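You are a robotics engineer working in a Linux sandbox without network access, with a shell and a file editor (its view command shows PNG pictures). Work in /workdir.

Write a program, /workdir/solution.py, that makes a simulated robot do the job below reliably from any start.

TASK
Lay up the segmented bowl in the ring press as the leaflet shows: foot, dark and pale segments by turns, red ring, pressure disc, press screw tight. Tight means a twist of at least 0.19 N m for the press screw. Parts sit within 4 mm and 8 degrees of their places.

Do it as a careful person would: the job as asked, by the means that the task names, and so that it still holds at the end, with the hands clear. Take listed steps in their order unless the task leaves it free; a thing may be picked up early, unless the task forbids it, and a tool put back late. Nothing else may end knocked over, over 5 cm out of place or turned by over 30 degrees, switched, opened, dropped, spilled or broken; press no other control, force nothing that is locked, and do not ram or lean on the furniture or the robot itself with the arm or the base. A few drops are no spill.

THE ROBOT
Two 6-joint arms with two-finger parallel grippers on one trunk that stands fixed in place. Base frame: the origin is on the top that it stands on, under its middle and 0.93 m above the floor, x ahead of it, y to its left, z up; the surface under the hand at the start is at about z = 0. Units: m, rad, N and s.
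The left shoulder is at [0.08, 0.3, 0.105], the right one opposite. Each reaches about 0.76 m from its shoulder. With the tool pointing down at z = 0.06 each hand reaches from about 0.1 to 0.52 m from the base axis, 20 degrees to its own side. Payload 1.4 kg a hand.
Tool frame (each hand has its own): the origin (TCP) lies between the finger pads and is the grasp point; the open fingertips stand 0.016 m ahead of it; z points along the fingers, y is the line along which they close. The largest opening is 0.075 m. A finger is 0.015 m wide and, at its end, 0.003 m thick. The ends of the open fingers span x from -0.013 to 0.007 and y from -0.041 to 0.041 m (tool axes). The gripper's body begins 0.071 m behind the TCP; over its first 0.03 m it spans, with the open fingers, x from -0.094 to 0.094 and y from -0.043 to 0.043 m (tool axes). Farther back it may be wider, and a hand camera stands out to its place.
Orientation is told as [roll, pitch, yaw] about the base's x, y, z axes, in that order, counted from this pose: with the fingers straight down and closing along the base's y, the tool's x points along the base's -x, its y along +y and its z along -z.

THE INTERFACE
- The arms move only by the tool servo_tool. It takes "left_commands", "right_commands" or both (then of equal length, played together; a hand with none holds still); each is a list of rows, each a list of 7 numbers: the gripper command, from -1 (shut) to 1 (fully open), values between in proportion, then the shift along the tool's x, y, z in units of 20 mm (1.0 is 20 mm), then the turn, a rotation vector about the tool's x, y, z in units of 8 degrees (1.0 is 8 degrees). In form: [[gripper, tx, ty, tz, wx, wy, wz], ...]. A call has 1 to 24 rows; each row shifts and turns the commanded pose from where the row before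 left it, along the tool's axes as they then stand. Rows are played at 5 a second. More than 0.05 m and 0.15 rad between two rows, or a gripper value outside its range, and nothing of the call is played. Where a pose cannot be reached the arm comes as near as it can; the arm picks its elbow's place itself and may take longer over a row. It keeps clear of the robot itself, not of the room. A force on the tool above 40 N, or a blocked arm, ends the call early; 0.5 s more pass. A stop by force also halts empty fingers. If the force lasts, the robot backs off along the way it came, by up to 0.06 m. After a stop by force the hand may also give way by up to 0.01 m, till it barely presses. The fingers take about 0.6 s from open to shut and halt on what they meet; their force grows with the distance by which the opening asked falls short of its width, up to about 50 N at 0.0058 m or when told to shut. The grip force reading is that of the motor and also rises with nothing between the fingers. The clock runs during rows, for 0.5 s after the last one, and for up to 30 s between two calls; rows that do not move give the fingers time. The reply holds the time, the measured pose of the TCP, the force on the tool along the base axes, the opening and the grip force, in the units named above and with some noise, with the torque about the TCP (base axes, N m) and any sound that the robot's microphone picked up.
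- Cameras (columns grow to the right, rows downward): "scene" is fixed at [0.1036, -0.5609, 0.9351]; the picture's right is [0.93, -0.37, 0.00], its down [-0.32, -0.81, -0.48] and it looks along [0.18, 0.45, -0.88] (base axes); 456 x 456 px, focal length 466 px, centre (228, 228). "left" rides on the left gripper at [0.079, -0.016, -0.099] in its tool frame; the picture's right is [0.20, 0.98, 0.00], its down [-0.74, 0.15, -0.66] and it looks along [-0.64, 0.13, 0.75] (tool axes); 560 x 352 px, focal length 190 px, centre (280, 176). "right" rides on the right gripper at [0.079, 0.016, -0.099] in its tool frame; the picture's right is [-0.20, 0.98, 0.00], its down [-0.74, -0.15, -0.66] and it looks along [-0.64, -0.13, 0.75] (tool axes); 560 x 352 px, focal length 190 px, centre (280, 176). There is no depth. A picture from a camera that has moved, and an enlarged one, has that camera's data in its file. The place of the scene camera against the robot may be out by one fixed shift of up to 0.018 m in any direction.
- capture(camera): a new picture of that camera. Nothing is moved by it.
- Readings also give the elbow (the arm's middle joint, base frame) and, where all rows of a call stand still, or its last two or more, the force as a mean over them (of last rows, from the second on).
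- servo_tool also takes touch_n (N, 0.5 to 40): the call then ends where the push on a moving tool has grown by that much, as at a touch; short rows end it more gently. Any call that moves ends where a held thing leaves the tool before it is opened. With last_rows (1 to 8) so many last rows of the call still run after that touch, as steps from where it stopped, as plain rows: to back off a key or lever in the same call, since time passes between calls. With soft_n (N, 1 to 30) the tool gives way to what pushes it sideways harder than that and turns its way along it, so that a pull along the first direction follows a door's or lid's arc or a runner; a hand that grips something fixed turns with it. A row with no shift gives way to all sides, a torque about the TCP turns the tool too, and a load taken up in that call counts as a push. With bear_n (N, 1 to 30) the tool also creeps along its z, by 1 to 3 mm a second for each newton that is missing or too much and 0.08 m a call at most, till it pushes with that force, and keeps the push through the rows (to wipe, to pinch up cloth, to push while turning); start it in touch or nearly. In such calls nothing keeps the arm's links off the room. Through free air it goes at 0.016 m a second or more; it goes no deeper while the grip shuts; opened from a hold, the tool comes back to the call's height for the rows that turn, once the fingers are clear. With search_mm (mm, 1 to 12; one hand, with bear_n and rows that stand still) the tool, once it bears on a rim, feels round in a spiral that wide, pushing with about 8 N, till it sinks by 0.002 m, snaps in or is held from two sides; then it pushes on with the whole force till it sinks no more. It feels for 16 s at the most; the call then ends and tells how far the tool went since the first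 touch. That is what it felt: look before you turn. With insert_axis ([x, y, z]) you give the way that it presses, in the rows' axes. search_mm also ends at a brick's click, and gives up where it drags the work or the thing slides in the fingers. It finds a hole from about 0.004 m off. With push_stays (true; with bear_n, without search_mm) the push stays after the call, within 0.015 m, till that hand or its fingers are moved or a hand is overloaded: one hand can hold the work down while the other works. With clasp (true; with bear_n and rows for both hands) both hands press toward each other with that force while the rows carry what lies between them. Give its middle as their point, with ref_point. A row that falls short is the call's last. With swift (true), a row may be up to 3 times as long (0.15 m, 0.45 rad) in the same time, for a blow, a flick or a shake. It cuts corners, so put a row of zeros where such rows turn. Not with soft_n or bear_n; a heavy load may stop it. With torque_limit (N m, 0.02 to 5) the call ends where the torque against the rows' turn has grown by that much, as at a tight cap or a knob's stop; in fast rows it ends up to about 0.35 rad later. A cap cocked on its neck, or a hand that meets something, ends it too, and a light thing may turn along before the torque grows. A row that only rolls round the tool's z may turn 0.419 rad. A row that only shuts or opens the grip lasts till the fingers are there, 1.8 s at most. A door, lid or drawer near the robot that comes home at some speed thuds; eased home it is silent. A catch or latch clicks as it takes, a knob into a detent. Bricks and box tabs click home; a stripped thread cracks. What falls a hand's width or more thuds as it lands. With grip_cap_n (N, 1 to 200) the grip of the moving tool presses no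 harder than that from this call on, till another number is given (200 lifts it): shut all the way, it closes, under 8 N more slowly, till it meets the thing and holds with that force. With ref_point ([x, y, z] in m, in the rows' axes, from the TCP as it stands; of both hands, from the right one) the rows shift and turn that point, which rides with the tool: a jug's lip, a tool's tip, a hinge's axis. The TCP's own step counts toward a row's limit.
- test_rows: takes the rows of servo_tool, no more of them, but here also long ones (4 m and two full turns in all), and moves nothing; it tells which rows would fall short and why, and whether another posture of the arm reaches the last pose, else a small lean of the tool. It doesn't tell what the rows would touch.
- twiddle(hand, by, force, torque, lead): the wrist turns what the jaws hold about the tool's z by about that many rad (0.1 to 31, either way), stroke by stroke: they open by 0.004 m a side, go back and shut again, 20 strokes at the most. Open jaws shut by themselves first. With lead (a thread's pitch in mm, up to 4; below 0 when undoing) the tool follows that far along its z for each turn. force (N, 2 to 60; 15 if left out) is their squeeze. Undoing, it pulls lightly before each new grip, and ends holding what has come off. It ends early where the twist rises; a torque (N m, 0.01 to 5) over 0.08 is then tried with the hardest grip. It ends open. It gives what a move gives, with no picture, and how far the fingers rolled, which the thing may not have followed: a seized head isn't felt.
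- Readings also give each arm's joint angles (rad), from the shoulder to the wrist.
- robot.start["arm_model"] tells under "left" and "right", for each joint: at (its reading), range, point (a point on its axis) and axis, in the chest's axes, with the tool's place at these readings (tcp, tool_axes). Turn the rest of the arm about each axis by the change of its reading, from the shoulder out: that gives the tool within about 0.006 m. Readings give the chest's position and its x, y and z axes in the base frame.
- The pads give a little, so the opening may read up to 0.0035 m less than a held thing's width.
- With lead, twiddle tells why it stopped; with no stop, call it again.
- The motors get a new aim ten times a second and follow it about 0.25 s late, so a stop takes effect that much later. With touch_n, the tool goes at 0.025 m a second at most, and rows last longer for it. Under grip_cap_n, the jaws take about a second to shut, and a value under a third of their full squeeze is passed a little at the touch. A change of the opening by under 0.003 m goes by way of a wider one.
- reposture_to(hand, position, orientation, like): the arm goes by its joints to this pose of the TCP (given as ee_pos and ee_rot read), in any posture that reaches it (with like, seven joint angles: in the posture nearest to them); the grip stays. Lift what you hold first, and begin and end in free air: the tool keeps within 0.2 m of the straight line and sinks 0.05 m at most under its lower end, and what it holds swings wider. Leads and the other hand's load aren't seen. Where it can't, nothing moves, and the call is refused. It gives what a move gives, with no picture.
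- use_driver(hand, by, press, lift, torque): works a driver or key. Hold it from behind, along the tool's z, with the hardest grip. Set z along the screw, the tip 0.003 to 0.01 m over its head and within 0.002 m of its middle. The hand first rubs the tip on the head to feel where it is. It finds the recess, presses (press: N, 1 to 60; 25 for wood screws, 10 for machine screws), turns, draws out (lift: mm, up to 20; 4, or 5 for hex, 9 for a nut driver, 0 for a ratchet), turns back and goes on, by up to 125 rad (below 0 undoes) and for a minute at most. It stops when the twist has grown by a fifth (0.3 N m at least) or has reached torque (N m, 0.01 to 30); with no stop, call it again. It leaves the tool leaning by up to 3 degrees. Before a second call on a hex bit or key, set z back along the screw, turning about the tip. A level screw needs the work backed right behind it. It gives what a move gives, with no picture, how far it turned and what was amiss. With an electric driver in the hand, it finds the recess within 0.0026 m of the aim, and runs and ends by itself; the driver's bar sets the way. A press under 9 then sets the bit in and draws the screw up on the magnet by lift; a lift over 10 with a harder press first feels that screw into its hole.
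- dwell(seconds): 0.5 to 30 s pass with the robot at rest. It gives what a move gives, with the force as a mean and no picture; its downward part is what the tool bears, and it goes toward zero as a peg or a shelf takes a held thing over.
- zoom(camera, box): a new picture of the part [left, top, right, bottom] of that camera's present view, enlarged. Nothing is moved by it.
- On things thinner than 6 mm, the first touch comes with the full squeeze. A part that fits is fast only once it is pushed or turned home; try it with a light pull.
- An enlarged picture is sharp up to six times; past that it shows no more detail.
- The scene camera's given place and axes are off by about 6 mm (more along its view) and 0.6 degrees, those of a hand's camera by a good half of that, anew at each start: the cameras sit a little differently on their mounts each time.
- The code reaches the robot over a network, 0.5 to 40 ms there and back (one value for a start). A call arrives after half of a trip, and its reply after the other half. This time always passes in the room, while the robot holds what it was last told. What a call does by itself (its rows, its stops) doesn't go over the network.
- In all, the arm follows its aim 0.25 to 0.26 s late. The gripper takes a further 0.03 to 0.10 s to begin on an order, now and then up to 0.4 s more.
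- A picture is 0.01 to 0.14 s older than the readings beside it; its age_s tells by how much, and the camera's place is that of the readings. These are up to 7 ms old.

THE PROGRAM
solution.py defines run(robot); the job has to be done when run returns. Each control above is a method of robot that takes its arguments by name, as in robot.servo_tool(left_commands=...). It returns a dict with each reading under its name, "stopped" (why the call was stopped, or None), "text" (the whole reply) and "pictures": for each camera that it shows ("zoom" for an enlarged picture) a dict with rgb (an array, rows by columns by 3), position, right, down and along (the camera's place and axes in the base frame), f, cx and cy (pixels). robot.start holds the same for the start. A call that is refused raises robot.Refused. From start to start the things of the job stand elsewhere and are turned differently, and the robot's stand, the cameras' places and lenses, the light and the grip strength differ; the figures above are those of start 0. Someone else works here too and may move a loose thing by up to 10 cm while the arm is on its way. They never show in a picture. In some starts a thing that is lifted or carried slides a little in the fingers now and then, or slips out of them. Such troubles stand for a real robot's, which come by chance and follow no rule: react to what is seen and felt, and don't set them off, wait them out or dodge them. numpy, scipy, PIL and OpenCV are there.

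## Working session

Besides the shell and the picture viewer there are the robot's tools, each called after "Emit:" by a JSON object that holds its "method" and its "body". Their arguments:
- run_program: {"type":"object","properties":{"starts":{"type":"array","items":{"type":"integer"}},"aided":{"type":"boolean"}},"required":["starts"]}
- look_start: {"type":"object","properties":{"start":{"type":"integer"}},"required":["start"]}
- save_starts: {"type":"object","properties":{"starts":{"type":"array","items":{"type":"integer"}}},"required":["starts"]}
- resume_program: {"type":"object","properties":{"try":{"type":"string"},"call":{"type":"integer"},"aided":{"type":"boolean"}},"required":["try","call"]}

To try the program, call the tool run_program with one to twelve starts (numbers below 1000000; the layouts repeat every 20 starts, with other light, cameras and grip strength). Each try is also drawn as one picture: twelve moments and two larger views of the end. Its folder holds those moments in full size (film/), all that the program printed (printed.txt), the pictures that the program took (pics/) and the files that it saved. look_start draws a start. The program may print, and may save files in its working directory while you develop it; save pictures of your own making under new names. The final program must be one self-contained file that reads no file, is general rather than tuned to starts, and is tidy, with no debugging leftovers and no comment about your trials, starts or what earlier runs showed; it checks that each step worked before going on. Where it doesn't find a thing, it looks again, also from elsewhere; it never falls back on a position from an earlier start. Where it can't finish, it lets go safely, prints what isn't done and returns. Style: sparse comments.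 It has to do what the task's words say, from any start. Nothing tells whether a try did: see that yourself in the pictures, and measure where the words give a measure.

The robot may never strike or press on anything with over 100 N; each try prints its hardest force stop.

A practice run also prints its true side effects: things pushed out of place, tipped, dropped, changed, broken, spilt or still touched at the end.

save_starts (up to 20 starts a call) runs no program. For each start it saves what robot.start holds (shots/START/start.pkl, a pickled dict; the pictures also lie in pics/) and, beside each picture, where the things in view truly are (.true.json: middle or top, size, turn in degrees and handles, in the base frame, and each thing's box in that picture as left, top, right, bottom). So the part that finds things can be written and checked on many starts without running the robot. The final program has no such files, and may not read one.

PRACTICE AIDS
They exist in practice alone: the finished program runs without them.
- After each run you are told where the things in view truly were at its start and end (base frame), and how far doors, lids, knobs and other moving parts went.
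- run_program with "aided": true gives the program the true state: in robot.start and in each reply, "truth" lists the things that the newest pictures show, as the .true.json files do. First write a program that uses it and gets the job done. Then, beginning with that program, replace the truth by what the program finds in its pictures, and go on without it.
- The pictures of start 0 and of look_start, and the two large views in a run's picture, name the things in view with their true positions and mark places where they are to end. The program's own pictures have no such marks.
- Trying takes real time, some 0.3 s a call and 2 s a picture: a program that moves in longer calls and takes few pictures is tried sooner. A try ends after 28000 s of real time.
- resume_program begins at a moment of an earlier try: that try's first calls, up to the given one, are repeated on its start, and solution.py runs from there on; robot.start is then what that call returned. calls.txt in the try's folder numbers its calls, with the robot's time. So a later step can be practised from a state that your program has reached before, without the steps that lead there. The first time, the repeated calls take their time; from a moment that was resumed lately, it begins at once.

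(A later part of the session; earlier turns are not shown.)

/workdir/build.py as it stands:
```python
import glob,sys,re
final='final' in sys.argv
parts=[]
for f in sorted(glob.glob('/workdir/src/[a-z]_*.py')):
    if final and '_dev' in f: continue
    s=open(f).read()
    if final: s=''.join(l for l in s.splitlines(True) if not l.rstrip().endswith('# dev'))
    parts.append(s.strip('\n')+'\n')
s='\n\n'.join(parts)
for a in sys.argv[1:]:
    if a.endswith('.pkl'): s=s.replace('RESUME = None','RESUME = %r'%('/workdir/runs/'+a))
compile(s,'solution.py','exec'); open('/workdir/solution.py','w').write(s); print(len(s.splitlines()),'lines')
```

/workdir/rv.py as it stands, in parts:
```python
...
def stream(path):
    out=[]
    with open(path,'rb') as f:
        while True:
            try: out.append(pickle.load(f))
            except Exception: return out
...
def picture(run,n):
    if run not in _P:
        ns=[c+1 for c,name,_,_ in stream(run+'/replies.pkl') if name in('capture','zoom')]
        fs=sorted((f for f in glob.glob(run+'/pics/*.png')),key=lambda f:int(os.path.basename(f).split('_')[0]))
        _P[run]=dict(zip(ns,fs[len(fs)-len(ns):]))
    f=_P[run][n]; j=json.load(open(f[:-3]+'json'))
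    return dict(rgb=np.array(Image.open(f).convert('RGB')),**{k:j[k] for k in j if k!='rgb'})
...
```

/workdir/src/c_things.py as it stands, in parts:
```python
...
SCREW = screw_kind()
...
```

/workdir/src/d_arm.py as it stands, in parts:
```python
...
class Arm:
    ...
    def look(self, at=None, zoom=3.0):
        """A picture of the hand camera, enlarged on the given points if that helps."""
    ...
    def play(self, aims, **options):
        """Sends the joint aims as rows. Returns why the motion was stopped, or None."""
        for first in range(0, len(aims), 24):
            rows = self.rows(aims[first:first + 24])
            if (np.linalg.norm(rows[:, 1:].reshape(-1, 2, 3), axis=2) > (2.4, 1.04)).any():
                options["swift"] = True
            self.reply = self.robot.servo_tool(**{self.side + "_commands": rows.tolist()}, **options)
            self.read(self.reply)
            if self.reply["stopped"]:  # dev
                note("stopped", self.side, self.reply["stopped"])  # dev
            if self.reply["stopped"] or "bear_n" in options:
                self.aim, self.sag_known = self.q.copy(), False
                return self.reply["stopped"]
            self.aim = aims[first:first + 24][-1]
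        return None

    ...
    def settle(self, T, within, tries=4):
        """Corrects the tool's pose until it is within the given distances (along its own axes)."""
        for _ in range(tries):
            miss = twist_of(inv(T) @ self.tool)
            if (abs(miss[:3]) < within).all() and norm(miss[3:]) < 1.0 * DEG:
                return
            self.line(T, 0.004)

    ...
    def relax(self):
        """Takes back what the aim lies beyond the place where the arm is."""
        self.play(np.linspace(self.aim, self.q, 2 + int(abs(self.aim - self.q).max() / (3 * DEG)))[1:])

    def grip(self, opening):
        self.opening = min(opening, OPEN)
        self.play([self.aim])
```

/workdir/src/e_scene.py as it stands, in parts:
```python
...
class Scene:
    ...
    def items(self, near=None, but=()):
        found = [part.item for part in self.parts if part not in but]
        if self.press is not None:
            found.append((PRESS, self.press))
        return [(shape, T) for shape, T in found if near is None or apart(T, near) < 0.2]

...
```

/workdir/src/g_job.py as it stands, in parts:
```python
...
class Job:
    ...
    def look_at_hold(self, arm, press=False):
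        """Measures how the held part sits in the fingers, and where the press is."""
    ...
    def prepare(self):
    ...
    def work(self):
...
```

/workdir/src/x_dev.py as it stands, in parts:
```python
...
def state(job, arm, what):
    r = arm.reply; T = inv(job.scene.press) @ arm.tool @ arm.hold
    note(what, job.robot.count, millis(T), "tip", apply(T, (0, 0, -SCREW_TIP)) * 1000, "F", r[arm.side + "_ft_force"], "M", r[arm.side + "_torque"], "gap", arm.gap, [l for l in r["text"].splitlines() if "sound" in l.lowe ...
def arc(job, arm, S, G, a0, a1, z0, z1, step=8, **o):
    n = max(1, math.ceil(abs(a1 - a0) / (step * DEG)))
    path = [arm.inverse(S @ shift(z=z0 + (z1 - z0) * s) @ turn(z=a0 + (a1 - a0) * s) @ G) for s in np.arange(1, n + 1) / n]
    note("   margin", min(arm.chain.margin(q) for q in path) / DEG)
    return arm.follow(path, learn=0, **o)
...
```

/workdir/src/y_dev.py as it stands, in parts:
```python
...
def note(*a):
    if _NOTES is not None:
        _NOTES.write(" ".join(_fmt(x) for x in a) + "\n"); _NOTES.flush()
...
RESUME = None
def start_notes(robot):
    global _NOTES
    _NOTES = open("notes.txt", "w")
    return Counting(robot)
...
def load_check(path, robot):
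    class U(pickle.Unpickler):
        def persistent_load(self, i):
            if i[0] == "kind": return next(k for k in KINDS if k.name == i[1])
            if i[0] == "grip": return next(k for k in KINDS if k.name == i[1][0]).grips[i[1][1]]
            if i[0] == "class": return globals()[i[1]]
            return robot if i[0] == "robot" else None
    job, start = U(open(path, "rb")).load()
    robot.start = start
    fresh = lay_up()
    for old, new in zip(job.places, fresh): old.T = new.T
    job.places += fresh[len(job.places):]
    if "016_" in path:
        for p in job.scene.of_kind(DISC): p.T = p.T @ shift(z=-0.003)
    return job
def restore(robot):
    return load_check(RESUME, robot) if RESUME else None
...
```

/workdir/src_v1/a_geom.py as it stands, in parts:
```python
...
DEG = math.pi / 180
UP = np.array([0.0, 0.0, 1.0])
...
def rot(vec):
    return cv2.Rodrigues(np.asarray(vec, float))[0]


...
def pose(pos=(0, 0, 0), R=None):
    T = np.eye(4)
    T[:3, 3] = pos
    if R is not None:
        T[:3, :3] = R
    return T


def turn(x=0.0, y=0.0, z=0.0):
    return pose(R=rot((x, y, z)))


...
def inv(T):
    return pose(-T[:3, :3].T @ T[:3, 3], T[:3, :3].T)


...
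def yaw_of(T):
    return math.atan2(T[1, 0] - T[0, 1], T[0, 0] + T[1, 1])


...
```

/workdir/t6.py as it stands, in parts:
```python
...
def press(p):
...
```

View /workdir/v/a.png

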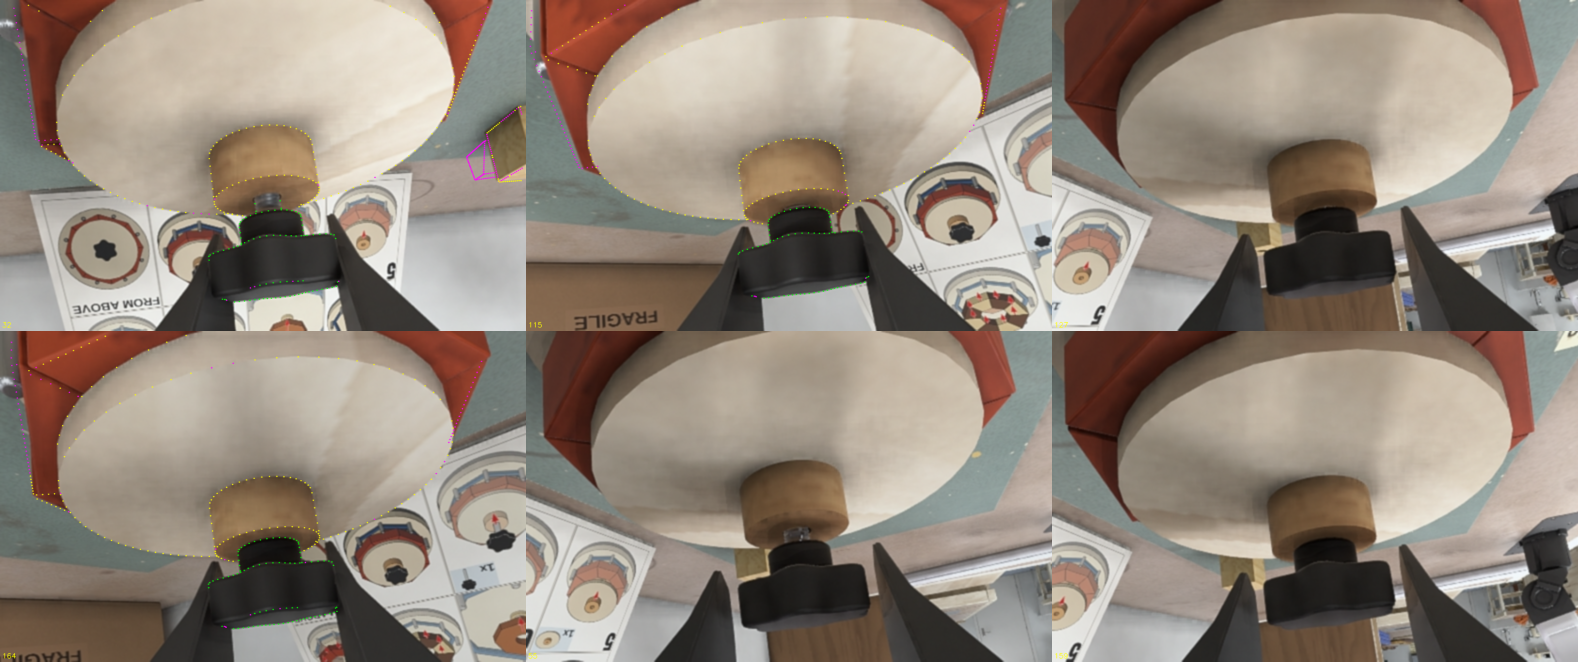

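```bash
cd /workdir; cat >> src/x_dev.py <<'E'
def experiment2(job):
    self = job; arm = job.arms[1]; part = arm.held; disc = self.places[-2].part
    G = SCREW.grips[1].G
    out = self.scene.press[:3, 3] - arm.chain.base
    S = pose((*self.scene.press[:2, 3], part.T[2, 3]), rot(UP * math.atan2(out[1], out[0])))
    az = lambda: yaw_of(inv(S) @ arm.tool @ inv(G))
    def regrip():
        arm.grip(0.06)
        a = az(); b = a + round((55 * DEG - a) / (60 * DEG)) * 60 * DEG
        arc(job, arm, S, G, a, b, 0, 0, 20)
        arm.settle(S @ turn(z=b) @ G, (0.002, 0.0012, 0.0015), 2)
        arm.grip(0); arm.hold = inv(arm.tool) @ part.T @ turn(z=b - a)
        self.look_at_hold(arm, True); state(job, arm, "gripped")
    regrip()
    for limit in (0.12, 0.2, 0.25, 0.3, 0.35, 0.45):
        a = az()
        if a < -20 * DEG: regrip(); a = az()
        s = arc(job, arm, S, G, a, a - 40 * DEG, 0, 0, 2, torque_limit=limit)
        state(job, arm, "limit %g" % limit); note("  turned", (az() - a) / DEG, arm.reply["text"][-330:].replace("\n", "|") if limit == 0.12 else "")
        self.look_at_hold(arm, True); state(job, arm, "   seen")
    regrip()
    a0 = a = az()
    for i in range(24):
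        arc(job, arm, S, G, a, a - 4 * DEG, 0, 0, 2); a -= 4 * DEG
        state(job, arm, "step %g %.1f" % (round((a - a0) / DEG), (az() - a0) / DEG))
        if i % 4 == 3: self.look_at_hold(arm, True); state(job, arm, "   seen")
        if abs(arm.reply["right_torque"][2]) > 1.6: break
    arm.relax(); arm.grip(0.06); arm.look()
    raise Stop
E
cat > src/z_main.py <<'E'
def run(robot):
    robot = start_notes(robot)  # dev
    job = restore(robot)  # dev
    if not job:
        job = Job(robot)
        job.prepare()
    try:
        if RESUME and "check32" in RESUME: experiment2(job)
        job.work()
    except Stop: pass
E
sed -i 's/if "016_" in path:/if "016_start5" in path:/' src/y_dev.py
python build.py 018_start5/check32.pkl
```

```text
2007 lines
```

Emit:
{"method": "resume_program", "body": {"try": "018_start5", "call": 907}}

```text
start 5: the program ran to its end; ended at 765 s after 46 calls; force stops 0; side effects: none; picture: runs/019_start5/film.png
truly, at the start (base frame, m): eight-sided bowl foot middle [0.462, -0.057, 0.018], turned 158.0 degrees; walnut bowl segment middle [0.236, -0.04, 0.025], turned 99.0 degrees; maple bowl segment middle [0.194, 0.053, 0.019], turned -150.0 degrees; walnut bowl segment middle [0.237, 0.194, 0.017], turned 141.0 degrees; maple bowl segment middle [0.355, -0.054, 0.025], turned 144.0 degrees; walnut bowl segment middle [0.335, 0.03, 0.025], turned -90.0 degrees; maple bowl segment middle [0.335, 0.115, 0.025], turned -90.0 degrees; walnut bowl segment middle [0.405, 0.036, 0.025], turned -90.0 degrees; maple bowl segment middle [0.384, 0.213, 0.013], turned -97.0 degrees; red bowl segment middle [0.279, -0.35, 0.025], turned 161.0 degrees; red bowl segment middle [0.173, -0.373, 0.013],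 turned 50.0 degrees; red bowl segment middle [0.179, -0.461, 0.017], turned -127.0 degrees; red bowl segment middle [0.178, -0.589, 0.013], turned 46.0 degrees; red bowl segment middle [0.358, -0.352, 0.025], turned 0.0 degrees; red bowl segment middle [0.358, -0.417, 0.025], turned 0.0 degrees; red bowl segment middle [0.358, -0.482, 0.025], turned 0.0 degrees
truly, at the end (base frame, m): red bowl segment middle [0.308, -0.251, 0.079], turned 144.0 degrees; red bowl segment middle [0.354, -0.263, 0.079], turned -172.0 degrees; red bowl segment middle [0.287, -0.213, 0.079], turned 99.0 degrees; red bowl segment middle [0.336, -0.148, 0.079], turned 9.0 degrees; red bowl segment middle [0.299, -0.171, 0.079], turned 54.0 degrees; pressure disc middle [0.344, -0.206, 0.102], turned -68.0 degrees; press screw middle [0.345, -0.206, 0.093], turned -70.0 degrees; ring press middle [0.345, -0.206, 0.043], turned -104.0 degrees; bowl parts board middle [0.39, -0.21, 0.031], turned -90.0 degrees; spare bar lamp middle [0.177, 0.517, 0.011], turned -172.0 degrees; leaflet middle [0.699, -0.202, 0.133], turned -93.0 degrees
```

```bash
cd /workdir; grep -vE "^(hold|disc |route|   margin)" runs/019_start5/notes.txt | sed -E 's/tip \([^)]*\)//' | cut -c1-420; cat runs/019_start5/printed.txt
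```

```text
gripped 4 [0.4 0.1 97.2 0.3 -0.9 89.8]  F (-1.7 0 -0.8) M (0.04 -0.32 -0.04) gap 0.0423 ()
stopped right stopped in row 2 (right hand): the torque grew by the amount asked; the commanded pose is now the measured one
limit 0.12 5 [-0.8 -0.8 97.0 0.2 -1.0 89.1]  F (-1.6 -0.5 0.9) M (0.03 -0.14 -0.06) gap 0.0423 ()
  turned -0.769 909, -1.503]|right_elbow: [0.0949, -0.2964, 0.3664]|right joints allow a turn about the tool's z of: [3.84, -0.524]|chest position: [0.0001, 0.0001, 0.105]|chest axes: [[1.0, 0.0, 0.0], [0.0, 1.0, 0.0], [0.0, 0.0, 1.0]]|stopped in row 2 (right hand): the torque grew by the amount asked; the commanded pose is now the measured one
   seen 6 [0.4 -0.4 97.2 0.2 -0.8 90.1]  F (-1.6 -0.5 0.9) M (0.03 -0.14 -0.06) gap 0.0423 ()
stopped right stopped in row 3 (right hand): the torque grew by the amount asked; the commanded pose is now the measured one
limit 0.2 7 [-0.4 -1.8 97.1 0.1 -0.8 89.2]  F (-0.8 0.7 -0.5) M (-0.09 -0.04 -0.02) gap 0.0423 ()
  turned -0.891 
   seen 8 [0.3 -0.7 97.3 0.2 -0.8 89.4]  F (-0.8 0.7 -0.5) M (-0.09 -0.04 -0.02) gap 0.0423 ()
stopped right stopped in row 3 (right hand): the torque grew by the amount asked; the commanded pose is now the measured one
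limit 0.25 9 [-1.0 -1.8 97.2 0.1 -0.7 88.3]  F (-1.6 -1.3 0.3) M (0.15 -0.13 -0.2) gap 0.0423 ()
  turned -1.13 
   seen 10 [0.3 -0.6 97.3 0.1 -0.9 88.6]  F (-1.6 -1.3 0.3) M (0.15 -0.13 -0.2) gap 0.0423 ()
stopped right stopped in row 3 (right hand): the torque grew by the amount asked; the commanded pose is now the measured one
limit 0.3 11 [-0.8 -1.8 97.4 0.0 -1.0 87.2]  F (-1.9 -1 0) M (0.21 -0.24 -0.19) gap 0.0423 ()
  turned -1.34 
   seen 12 [0.2 -0.7 97.3 0.2 -0.8 87.4]  F (-1.9 -1 0) M (0.21 -0.24 -0.19) gap 0.0423 ()
stopped right stopped in row 3 (right hand): the torque grew by the amount asked; the commanded pose is now the measured one
limit 0.35 13 [-0.6 -1.6 97.2 0.1 -0.9 85.9]  F (-2.5 0 -2) M (0.24 -0.2 -0.25) gap 0.0423 ()
  turned -1.51 
   seen 14 [0.2 -0.8 97.3 0.2 -0.8 85.7]  F (-2.5 0 -2) M (0.24 -0.2 -0.25) gap 0.0423 ()
stopped right stopped in row 3 (right hand): the torque grew by the amount asked; the commanded pose is now the measured one
limit 0.45 15 [-0.7 -1.5 97.3 0.2 -1.0 83.7]  F (-1.2 0.6 -0.4) M (0.19 -0.13 -0.26) gap 0.0423 ()
  turned -1.94 
   seen 16 [0.2 -0.7 97.3 0.2 -0.9 83.5]  F (-1.2 0.6 -0.4) M (0.19 -0.13 -0.26) gap 0.0423 ()
gripped 20 [0.3 -0.6 97.3 0.2 -0.8 84.1]  F (-0.2 -0.3 -0.3) M (0.08 0 0) gap 0.042 ()
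step -4 -2.9 21 [-0.9 -0.4 97.6 0.2 -1.0 81.2]  F (2 -0.7 2) M (-0.08 0.5 0.39) gap 0.042 ()
step -8 -7.2 22 [-0.8 -1.0 97.6 0.2 -1.3 76.9]  F (6.1 -3.3 4.2) M (0.11 1.01 0.63) gap 0.042 ()
step -12 -10.7 23 [-1.3 -0.1 97.5 0.3 -1.6 73.4]  F (2.9 -2.1 3.6) M (0.02 0.74 0.54) gap 0.042 ()
step -16 -14.0 24 [-1.0 -0.0 97.4 0.1 -1.6 70.1]  F (0.8 -3 1.8) M (0.49 0.14 0.54) gap 0.042 ()
   seen 25 [0.2 -0.7 97.3 0.2 -0.8 70.4]  F (0.8 -3 1.8) M (0.49 0.14 0.54) gap 0.042 ()
step -20 -18.4 26 [-0.7 -1.4 97.7 -0.2 -0.6 66.0]  F (3.9 -4.4 0) M (0.51 0.61 0.57) gap 0.042 ()
step -24 -21.4 27 [-0.6 -1.5 97.3 -0.3 -0.7 62.9]  F (0.7 -6 1.1) M (0.59 0.03 0.73) gap 0.042 ()
step -28 -25.1 28 [-0.8 -1.4 97.5 -0.5 -1.1 59.2]  F (2.2 -5.2 1.7) M (0.74 0.38 1.08) gap 0.042 ()
step -32 -28.8 29 [-0.8 -1.4 97.3 -0.6 -1.1 55.5]  F (2 -3.4 -0.2) M (0.6 0.27 0.89) gap 0.042 ()
   seen 30 [0.0 -0.5 97.3 0.1 -0.8 55.2]  F (2 -3.4 -0.2) M (0.6 0.27 0.89) gap 0.042 ()
step -36 -32.3 31 [-1.2 -1.1 97.5 -0.4 -0.9 51.7]  F (2.1 -5.2 -0.1) M (0.73 0.18 0.98) gap 0.042 ()
step -40 -35.6 32 [-1.5 -0.8 97.4 -0.5 -0.7 48.3]  F (0.3 -6.1 1.9) M (0.67 -0.13 1.03) gap 0.042 ()
step -44 -39.2 33 [-1.9 -0.8 97.2 -0.6 -1.0 44.8]  F (1.7 -5.4 0.2) M (0.65 0.1 1.11) gap 0.042 ()
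step -48 -43.1 34 [-3.8 -0.6 97.1 -0.9 -0.6 40.8]  F (-0.9 -6.3 2.3) M (0.7 -0.12 1.12) gap 0.0424 ()
   seen 35 [0.5 0.2 97.2 -0.1 -1.0 41.3]  F (-0.9 -6.3 2.3) M (0.7 -0.12 1.12) gap 0.0424 ()
step -52 -46.3 36 [-1.0 0.4 97.3 -0.9 -1.4 38.1]  F (2.9 -4.4 1.2) M (0.53 0.13 1.34) gap 0.0425 ()
step -56 -49.3 37 [-2.5 0.6 96.9 -1.1 -0.9 35.1]  F (1.1 -4.7 1.3) M (0.38 -0.04 1.26) gap 0.0426 ()
step -60 -52.8 38 [-2.9 0.9 97.4 -1.1 -0.9 31.7]  F (1.3 -5.2 1.3) M (0.34 -0.07 1.5) gap 0.0426 ()
step -64 -56.2 39 [-4.4 1.7 96.8 -1.4 -0.4 28.2]  F (-1.3 -5.2 1.7) M (0.28 -0.13 1.4) gap 0.0427 ()
   seen 40 [0.6 0.3 97.2 -0.3 -0.9 27.8]  F (-1.3 -5.2 1.7) M (0.28 -0.13 1.4) gap 0.0427 ()
step -68 -60.3 41 [-3.9 1.1 97.4 -0.4 -1.0 23.8]  F (1.2 -4.7 -0.5) M (0.43 0.05 1.54) gap 0.0427 ()
step -72 -63.9 42 [-5.4 2.5 97.1 -0.5 -0.4 20.2]  F (-1.2 -4.6 -1) M (0.33 0.15 1.52) gap 0.0428 ()
step -76 -67.3 43 [-6.6 3.3 96.8 -0.6 -0.3 16.9]  F (-1.1 -7 -0.3) M (0.53 0.02 1.89) gap 0.0429 ()
```

```bash
cd /workdir; python - <<'E'
from rv import *
R=stream('/workdir/runs/016_start4/replies.pkl')
seen=set()
for run in sorted(glob.glob('/workdir/runs/01[5-9]*')):
  for c,name,k,r in stream(run+'/replies.pkl'):
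    if name=='servo_tool':
        for l in r['text'].splitlines():
            if not l.startswith(('t:','left','right','chest')):
                import re
                key=re.sub(r'[-0-9.]+','#',l)[:60]
                if key not in seen: seen.add(key); print(run[-10:],c,r['stopped'],'|',l[:400])
print(list(R[-1][3].keys()))
E
grep -n "337.5" runs/016_start0/notes.txt | head -3; awk '/MOVE.*337.5/{f=1} f&&/steer|tries|seat|TROUBLE|MOVE|in hand/{print} /MOVE.* 22.5/{exit}' runs/016_start0/notes.txt | cut -c1-130 | head -50
```

```text
015_start0 68 None | the left tool went since the first touch: [-0.0001, 0.0, -0.0004]
015_start0 119 stopped in row 3 (left hand): it sank and bears again, or is held from two sides; the commanded pose is now the measured one | stopped in row 3 (left hand): it sank and bears again, or is held from two sides; the commanded pose is now the measured one
015_start3 59 None | the right tool went since the first touch: [0.001, 0.0003, -0.0043]
015_start4 1 None | head pan, tilt: [-0.019, 1.026]
017_start5 30 stopped in row 9 (right hand): the force on the tool changed by as much as was asked; the commanded pose now lies on the row's line, as far along as the tool got | stopped in row 9 (right hand): the force on the tool changed by as much as was asked; the commanded pose now lies on the row's line, as far along as the tool got
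018_start5 162 stopped in row 15 (right hand): the torque grew by the amount asked; the commanded pose is now the measured one | stopped in row 15 (right hand): the torque grew by the amount asked; the commanded pose is now the measured one
['stopped', 'text', 't', 'left_ee_pos', 'left_ee_rot', 'left_ft_force', 'left_torque', 'left_finger_gap', 'left_grasp_force', 'left_joint angles', 'left_elbow', 'left hand out of reach, approached as far as the arm can', 'right_ee_pos', 'right_ee_rot', 'right_ft_force', 'right_torque', 'right_finger_gap', 'right_grasp_force', 'right_joint angles', 'right_elbow', "left joints allow a turn about the tool's z of", 'chest position', 'chest axes', 'head pan, tilt', 'truth']
583:MOVE 426 636 red segment at 337.5 degrees right [262.5 -238.4 21.2 0.1 -1.2 122.4] 16 1.3 False
673:MOVE 489 724 red segment at 337.5 degrees right [464.1 -104.2 22.6 1.3 1.8 -149.7] 16 3.88 False
764:MOVE 547 808 red segment at 337.5 degrees right [464.4 -105.7 23.6 1.1 0.1 -150.4] 16 5.91 False
MOVE 426 636 red segment at 337.5 degrees right [262.5 -238.4 21.2 0.1 -1.2 122.4] 16 1.3 False
in hand [0.6 -0.0 -3.7 0.4 -1.7 -0.4]
steer [-0.5 0.3 -1.6 -0.6 0.0 0.1]
   tries 0 [-0.5 0.3 -1.6 -0.6 0.0 0.1]
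steer [-2.5 -2.3 -1.9 -1.0 0.2 0.3]
   tries 1 [0.4 0.5 -0.6 -0.1 0.0 0.0]
steer [-0.6 -1.1 1.4 0.5 -0.5 -0.3]
   tries 1 [0.1 0.2 -0.1 0.2 0.1 0.1]
seat [-0.9 -3.2 -0.3 -0.3 -0.6 0.1] (2.7 1.7 0.3)
steer [-1.9 -0.5 1.7 0.4 1.4 0.2]
   tries 1 [0.4 0.2 0.7 -0.0 -0.1 -0.1]
steer [1.1 0.1 -1.1 0.1 0.2 -0.4]
   tries 3 [-0.7 -0.3 0.1 0.1 0.2 -0.0]
seat [-0.3 -3.3 -0.6 -0.6 -1.1 -0.1] (1.9 1.6 2.4)
steer [-3.4 -2.3 -1.3 0.3 0.9 0.4]
   tries 1 [0.9 -0.6 -1.1 -0.2 -0.1 0.1]
steer [0.5 1.3 -0.5 0.1 -0.8 -0.3]
   tries 1 [0.6 0.7 -0.6 -0.2 -0.2 -0.0]
seat [0.2 -3.6 -0.7 -1.0 0.1 0.2] (0.8 0.3 2.3)
steer [-4.4 -4.8 0.0 0.2 0.6 0.5]
   tries 1 [0.3 -0.0 0.3 0.1 -0.1 0.1]
steer [0.9 1.3 -0.8 0.1 -0.9 -0.7]
   tries 2 [-0.1 0.2 0.9 -0.0 0.1 -0.2]
seat [-0.0 -5.1 -0.6 -0.8 0.3 0.2] (1 0.6 1.6)
steer [-2.3 -3.0 0.1 -0.1 0.4 0.1]
   tries 2 [-0.4 -0.8 1.0 -0.2 0.1 0.2]
steer [0.3 -0.5 -2.1 0.4 -1.1 -0.6]
   tries 3 [-0.3 -0.2 -1.1 -0.1 -0.1 -0.1]
seat [-1.5 -6.2 -0.6 -0.6 0.4 0.1] (1.9 0.9 1.8)
TROUBLE the part does not go into its place
MOVE 489 724 red segment at 337.5 degrees right [464.1 -104.2 22.6 1.3 1.8 -149.7] 16 3.88 False
in hand [1.2 0.1 -1.8 0.0 -0.2 -0.2]
steer [-1.4 -2.9 -1.3 -0.2 -0.7 0.1]
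   tries 1 [0.9 -0.2 -1.2 -0.1 -0.1 -0.0]
steer [-1.0 -0.6 -2.4 -0.2 1.9 0.1]
   tries 2 [0.0 0.4 0.2 0.1 0.0 0.1]
steer [-0.4 -1.3 -0.3 0.2 -0.6 -0.3]
   tries 1 [0.5 0.2 -0.2 0.0 -0.1 0.0]
seat [-0.8 -2.9 0.2 -0.1 -0.5 0.2] (1.4 1.6 1.7)
steer [-3.7 -1.2 0.9 0.3 1.4 0.4]
   tries 2 [-0.7 0.8 0.1 -0.0 0.1 -0.2]
steer [1.4 -0.4 -1.9 -0.2 -0.7 -0.4]
   tries 3 [0.4 0.8 0.3 0.1 0.1 -0.2]
seat [-0.9 -3.0 0.0 -0.4 -0.3 0.2] (0.3 0.6 1.4)
steer [-3.9 -2.8 -0.8 -0.1 1.3 0.3]
   tries 1 [0.7 0.6 -0.7 -0.0 0.3 0.0]
steer [0.1 0.1 -1.0 0.2 -1.3 -0.4]
   tries 0 [0.1 0.1 -1.0 0.2 -1.3 -0.4]
seat [0.0 -5.5 0.3 -0.3 -0.5 0.2] (1.9 0.5 0.7)
steer [-2.6 -2.6 -1.4 -0.1 1.3 0.3]
```

```bash
cd /workdir; python - <<'E'
from rv import *
for run in sorted(glob.glob('/workdir/runs/01[5-9]*')):
  R=stream(run+'/replies.pkl')
  for i,(c,name,k,r) in enumerate(R):
    if name=='servo_tool':
        ks=[a for a in r if 'reach' in a]
        if ks:
            s=ks[0].split()[0]
            print(run[-10:],c,ks,r[ks[0]],len(k[s+'_commands']),np.array(r[s+'_joint angles'])/DEG,r[s+'_ee_pos'],r['t']-R[i-1][3]['t'])
R=stream('/workdir/runs/016_start0/replies.pkl')
T={}
for c,name,k,r in R:
    if name=='test_rows': T[r['text'][:60]]=r['text']
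for t in list(T.values())[:5]: print('--',t[:500])
print([ (k,v) for k,v in [x for x in R if x[1]=='test_rows'][-1][3].items() if k!='truth'])
E
tail -12 runs/016_start4/notes.txt | cut -c1-200
```

```text
015_start4 85 ['left hand out of reach, approached as far as the arm can'] row 1 (row 1: the arm can't take that pose from this posture; short by 0.0 m and 0.052 rad) 1 [46.1 35.6  0.  70.4 62.  89.1  1.8] [0.3572, -0.0147, 0.0656] 1.5999999999999943
MOVE 299 396 maple segment at 135 degrees left [170.2 251.0 16.8 7.7 91.2 28.3] 37 21.1 [252.6 65.1 32.1 -85.0 127.2 43.8]
route 0 0.00314 (0.0211 0.03)
route 0 0.002 (0.03 0.0149)
found 401 maple [592.9 246.5 14.1 -92.2 16.4 -8.1] 0.535 0
found 401 maple [540.8 228.6 20.0 -29.6 92.4 68.3] 0.423 0
near 403 0.717 0.982 [-0.3 -0.1 0.1 -0.6 0.2 0.3]
near 405 0.623 0.979 [-0.2 0.3 -0.0 0.1 -0.6 -0.2]
grasp off [-0.0 0.4 0.1 -0.2 -0.2 -0.0]
hold 409 0.772 1 [-0.4 0.4 0.5 0.8 0.5 2.4] gap 0.0243
in hand [-0.4 0.4 0.5 0.8 0.5 2.4]
route 0.3 -0.0197 (0.0203 0.0199)
TROUBLE the way is blockedTraceback (most recent call last):
  File "<stdin>", line 9, in <module>
KeyError: 't'
```

```bash
cd /workdir; python - <<'E'
from rv import *
for run in sorted(glob.glob('/workdir/runs/01[5-9]*')):
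  R=stream(run+'/replies.pkl')
  for i,(c,name,k,r) in enumerate(R):
    if name=='servo_tool':
        ks=[a for a in r if 'reach' in a]
        if ks:
            s=ks[0].split()[0]
            print(run[-10:],c,r[ks[0]],len(k[s+'_commands']),np.array(r[s+'_joint angles'])/DEG,r[s+'_ee_pos'],{a:b for a,b in k.items() if 'comm' not in a})
            if run.endswith('016_start4'):
                print(np.array(k[s+'_commands'])); p=[x for x in R[:i] if x[1]=='servo_tool'][-1][3]; print(np.array(p[s+'_joint angles'])/DEG)
R=stream('/workdir/runs/016_start0/replies.pkl')
T={}
for c,name,k,r in R:
    if name=='test_rows': T[r['text'][:40]]=r['text']
for t in list(T.values())[:4]: print('--',t[:400])
print([ k for k,v in [x for x in R if x[1]=='test_rows'][-1][3].items() if k!='truth'])
E
```

```text
015_start4 85 row 1 (row 1: the arm can't take that pose from this posture; short by 0.0 m and 0.052 rad) 1 [46.1 35.6  0.  70.4 62.  89.1  1.8] [0.3572, -0.0147, 0.0656] {}
016_start4 409 row 5 (row 5: the arm would meet the robot's body; short by 0.013 m and 0.105 rad) 14 [ 33.  -59.3   0.  137.5  59.9  81.7 -29. ] [0.1872, 0.214, 0.1436] {'swift': True}
[[-1.  -0.1  0.1 -0.5 -0.5 -0.6 -0. ]
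 [-1.  -0.2  0.2 -1.2 -1.1 -1.2  0. ]
 [-1.  -0.2  0.2 -1.2 -1.1 -1.2  0. ]
 [-1.  -1.1 -0.   0.2 -0.1 -0.9 -1.2]
 [-1.  -1.3 -0.2  0.6  0.3 -0.6 -1.4]
 [-1.  -1.3 -0.4  0.5  0.4 -0.6 -1.3]
 [-1.  -1.2 -0.5  0.5  0.5 -0.6 -1.3]
 [-1.  -1.1 -0.7  0.4  0.6 -0.4 -1.2]
 [-1.  -0.9 -0.7  0.4  0.6 -0.3 -1.2]
 [-1.  -0.8 -0.8  0.3  0.7 -0.2 -1.1]
 [-1.  -0.4 -0.2  0.5  0.4  0.2 -1.1]
 [-1.   0.5  2.2  1.4 -0.7  0.9 -1.1]
 [-1.   0.5  2.2  1.4 -0.7  0.9 -1.1]
 [-1.   0.2  1.1  0.7 -0.3  0.5 -0.6]]
[ 34.5 -28.2   0.  137.2  68.2  89.1 -43.5]
016_start4 410 row 8 (row 8: the arm can't take that pose from this posture; short by 0.005 m and 0.052 rad) 22 [ 52.2 -77.3   0.  138.5  67.7  98.9 -41. ] [0.1698, 0.247, 0.161] {}
[[-1.   0.1  0.  -0.2 -0.1 -0.1  0.4]
 [-1.   0.1  0.  -0.3 -0.1 -0.1  0.4]
 [-1.   0.1  0.  -0.3 -0.1 -0.1  0.4]
 [-1.   0.1  0.  -0.3 -0.1 -0.1  0.4]
 [-1.   0.1  0.  -0.3 -0.2 -0.1  0.4]
 [-1.   0.1  0.1 -0.3 -0.2 -0.1  0.4]
 [-1.   0.1  0.1 -0.3 -0.2 -0.1  0.4]
 [-1.   0.1  0.1 -0.3 -0.2 -0.1  0.4]
 [-1.   0.1  0.1 -0.3 -0.2 -0.1  0.4]
 [-1.   0.1  0.1 -0.3 -0.2 -0.1  0.4]
 [-1.   0.1  0.1 -0.3 -0.2 -0.1  0.4]
 [-1.   0.1  0.1 -0.3 -0.2 -0.   0.4]
 [-1.   0.1  0.1 -0.3 -0.2 -0.   0.4]
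 [-1.   0.2  0.1 -0.3 -0.2 -0.   0.4]
 [-1.   0.2  0.1 -0.3 -0.2 -0.   0.4]
 [-1.   0.2  0.1 -0.3 -0.2 -0.   0.4]
 [-1.   0.2  0.1 -0.3 -0.2 -0.   0.4]
 [-1.   0.2  0.1 -0.3 -0.2 -0.   0.4]
 [-1.   0.2  0.1 -0.3 -0.2  0.   0.4]
 [-1.   0.2  0.1 -0.3 -0.2  0.   0.4]
 [-1.   0.2  0.1 -0.3 -0.2  0.   0.4]
 [-1.   0.3  0.1 -0.3 -0.2  0.   0.4]]
[ 33.  -59.3   0.  137.5  59.9  81.7 -29. ]
-- every row is in reach
-- right hand would fall short: row 5, 6, 7 (row 5: the arm would meet the other arm; short by 0.01 m and 0.035 rad; another posture of the arm reaches the last pose)
-- right hand would fall short: row 4, 5, 6, 7, 8 (row 4: the arm would meet the other arm; short by 0.02 m and 0.07 rad; another posture of the arm reaches the last pose)
-- left hand would fall short: row 7, 8 (row 7: the arm would meet the other arm; short by 0.015 m and 0.087 rad; no clear posture reaches the last pose from here; it does with the tool turned by [0.105, 0.506, 0.017] rad about the base axes)
['stopped', 'text', 'right hand would fall short']
```

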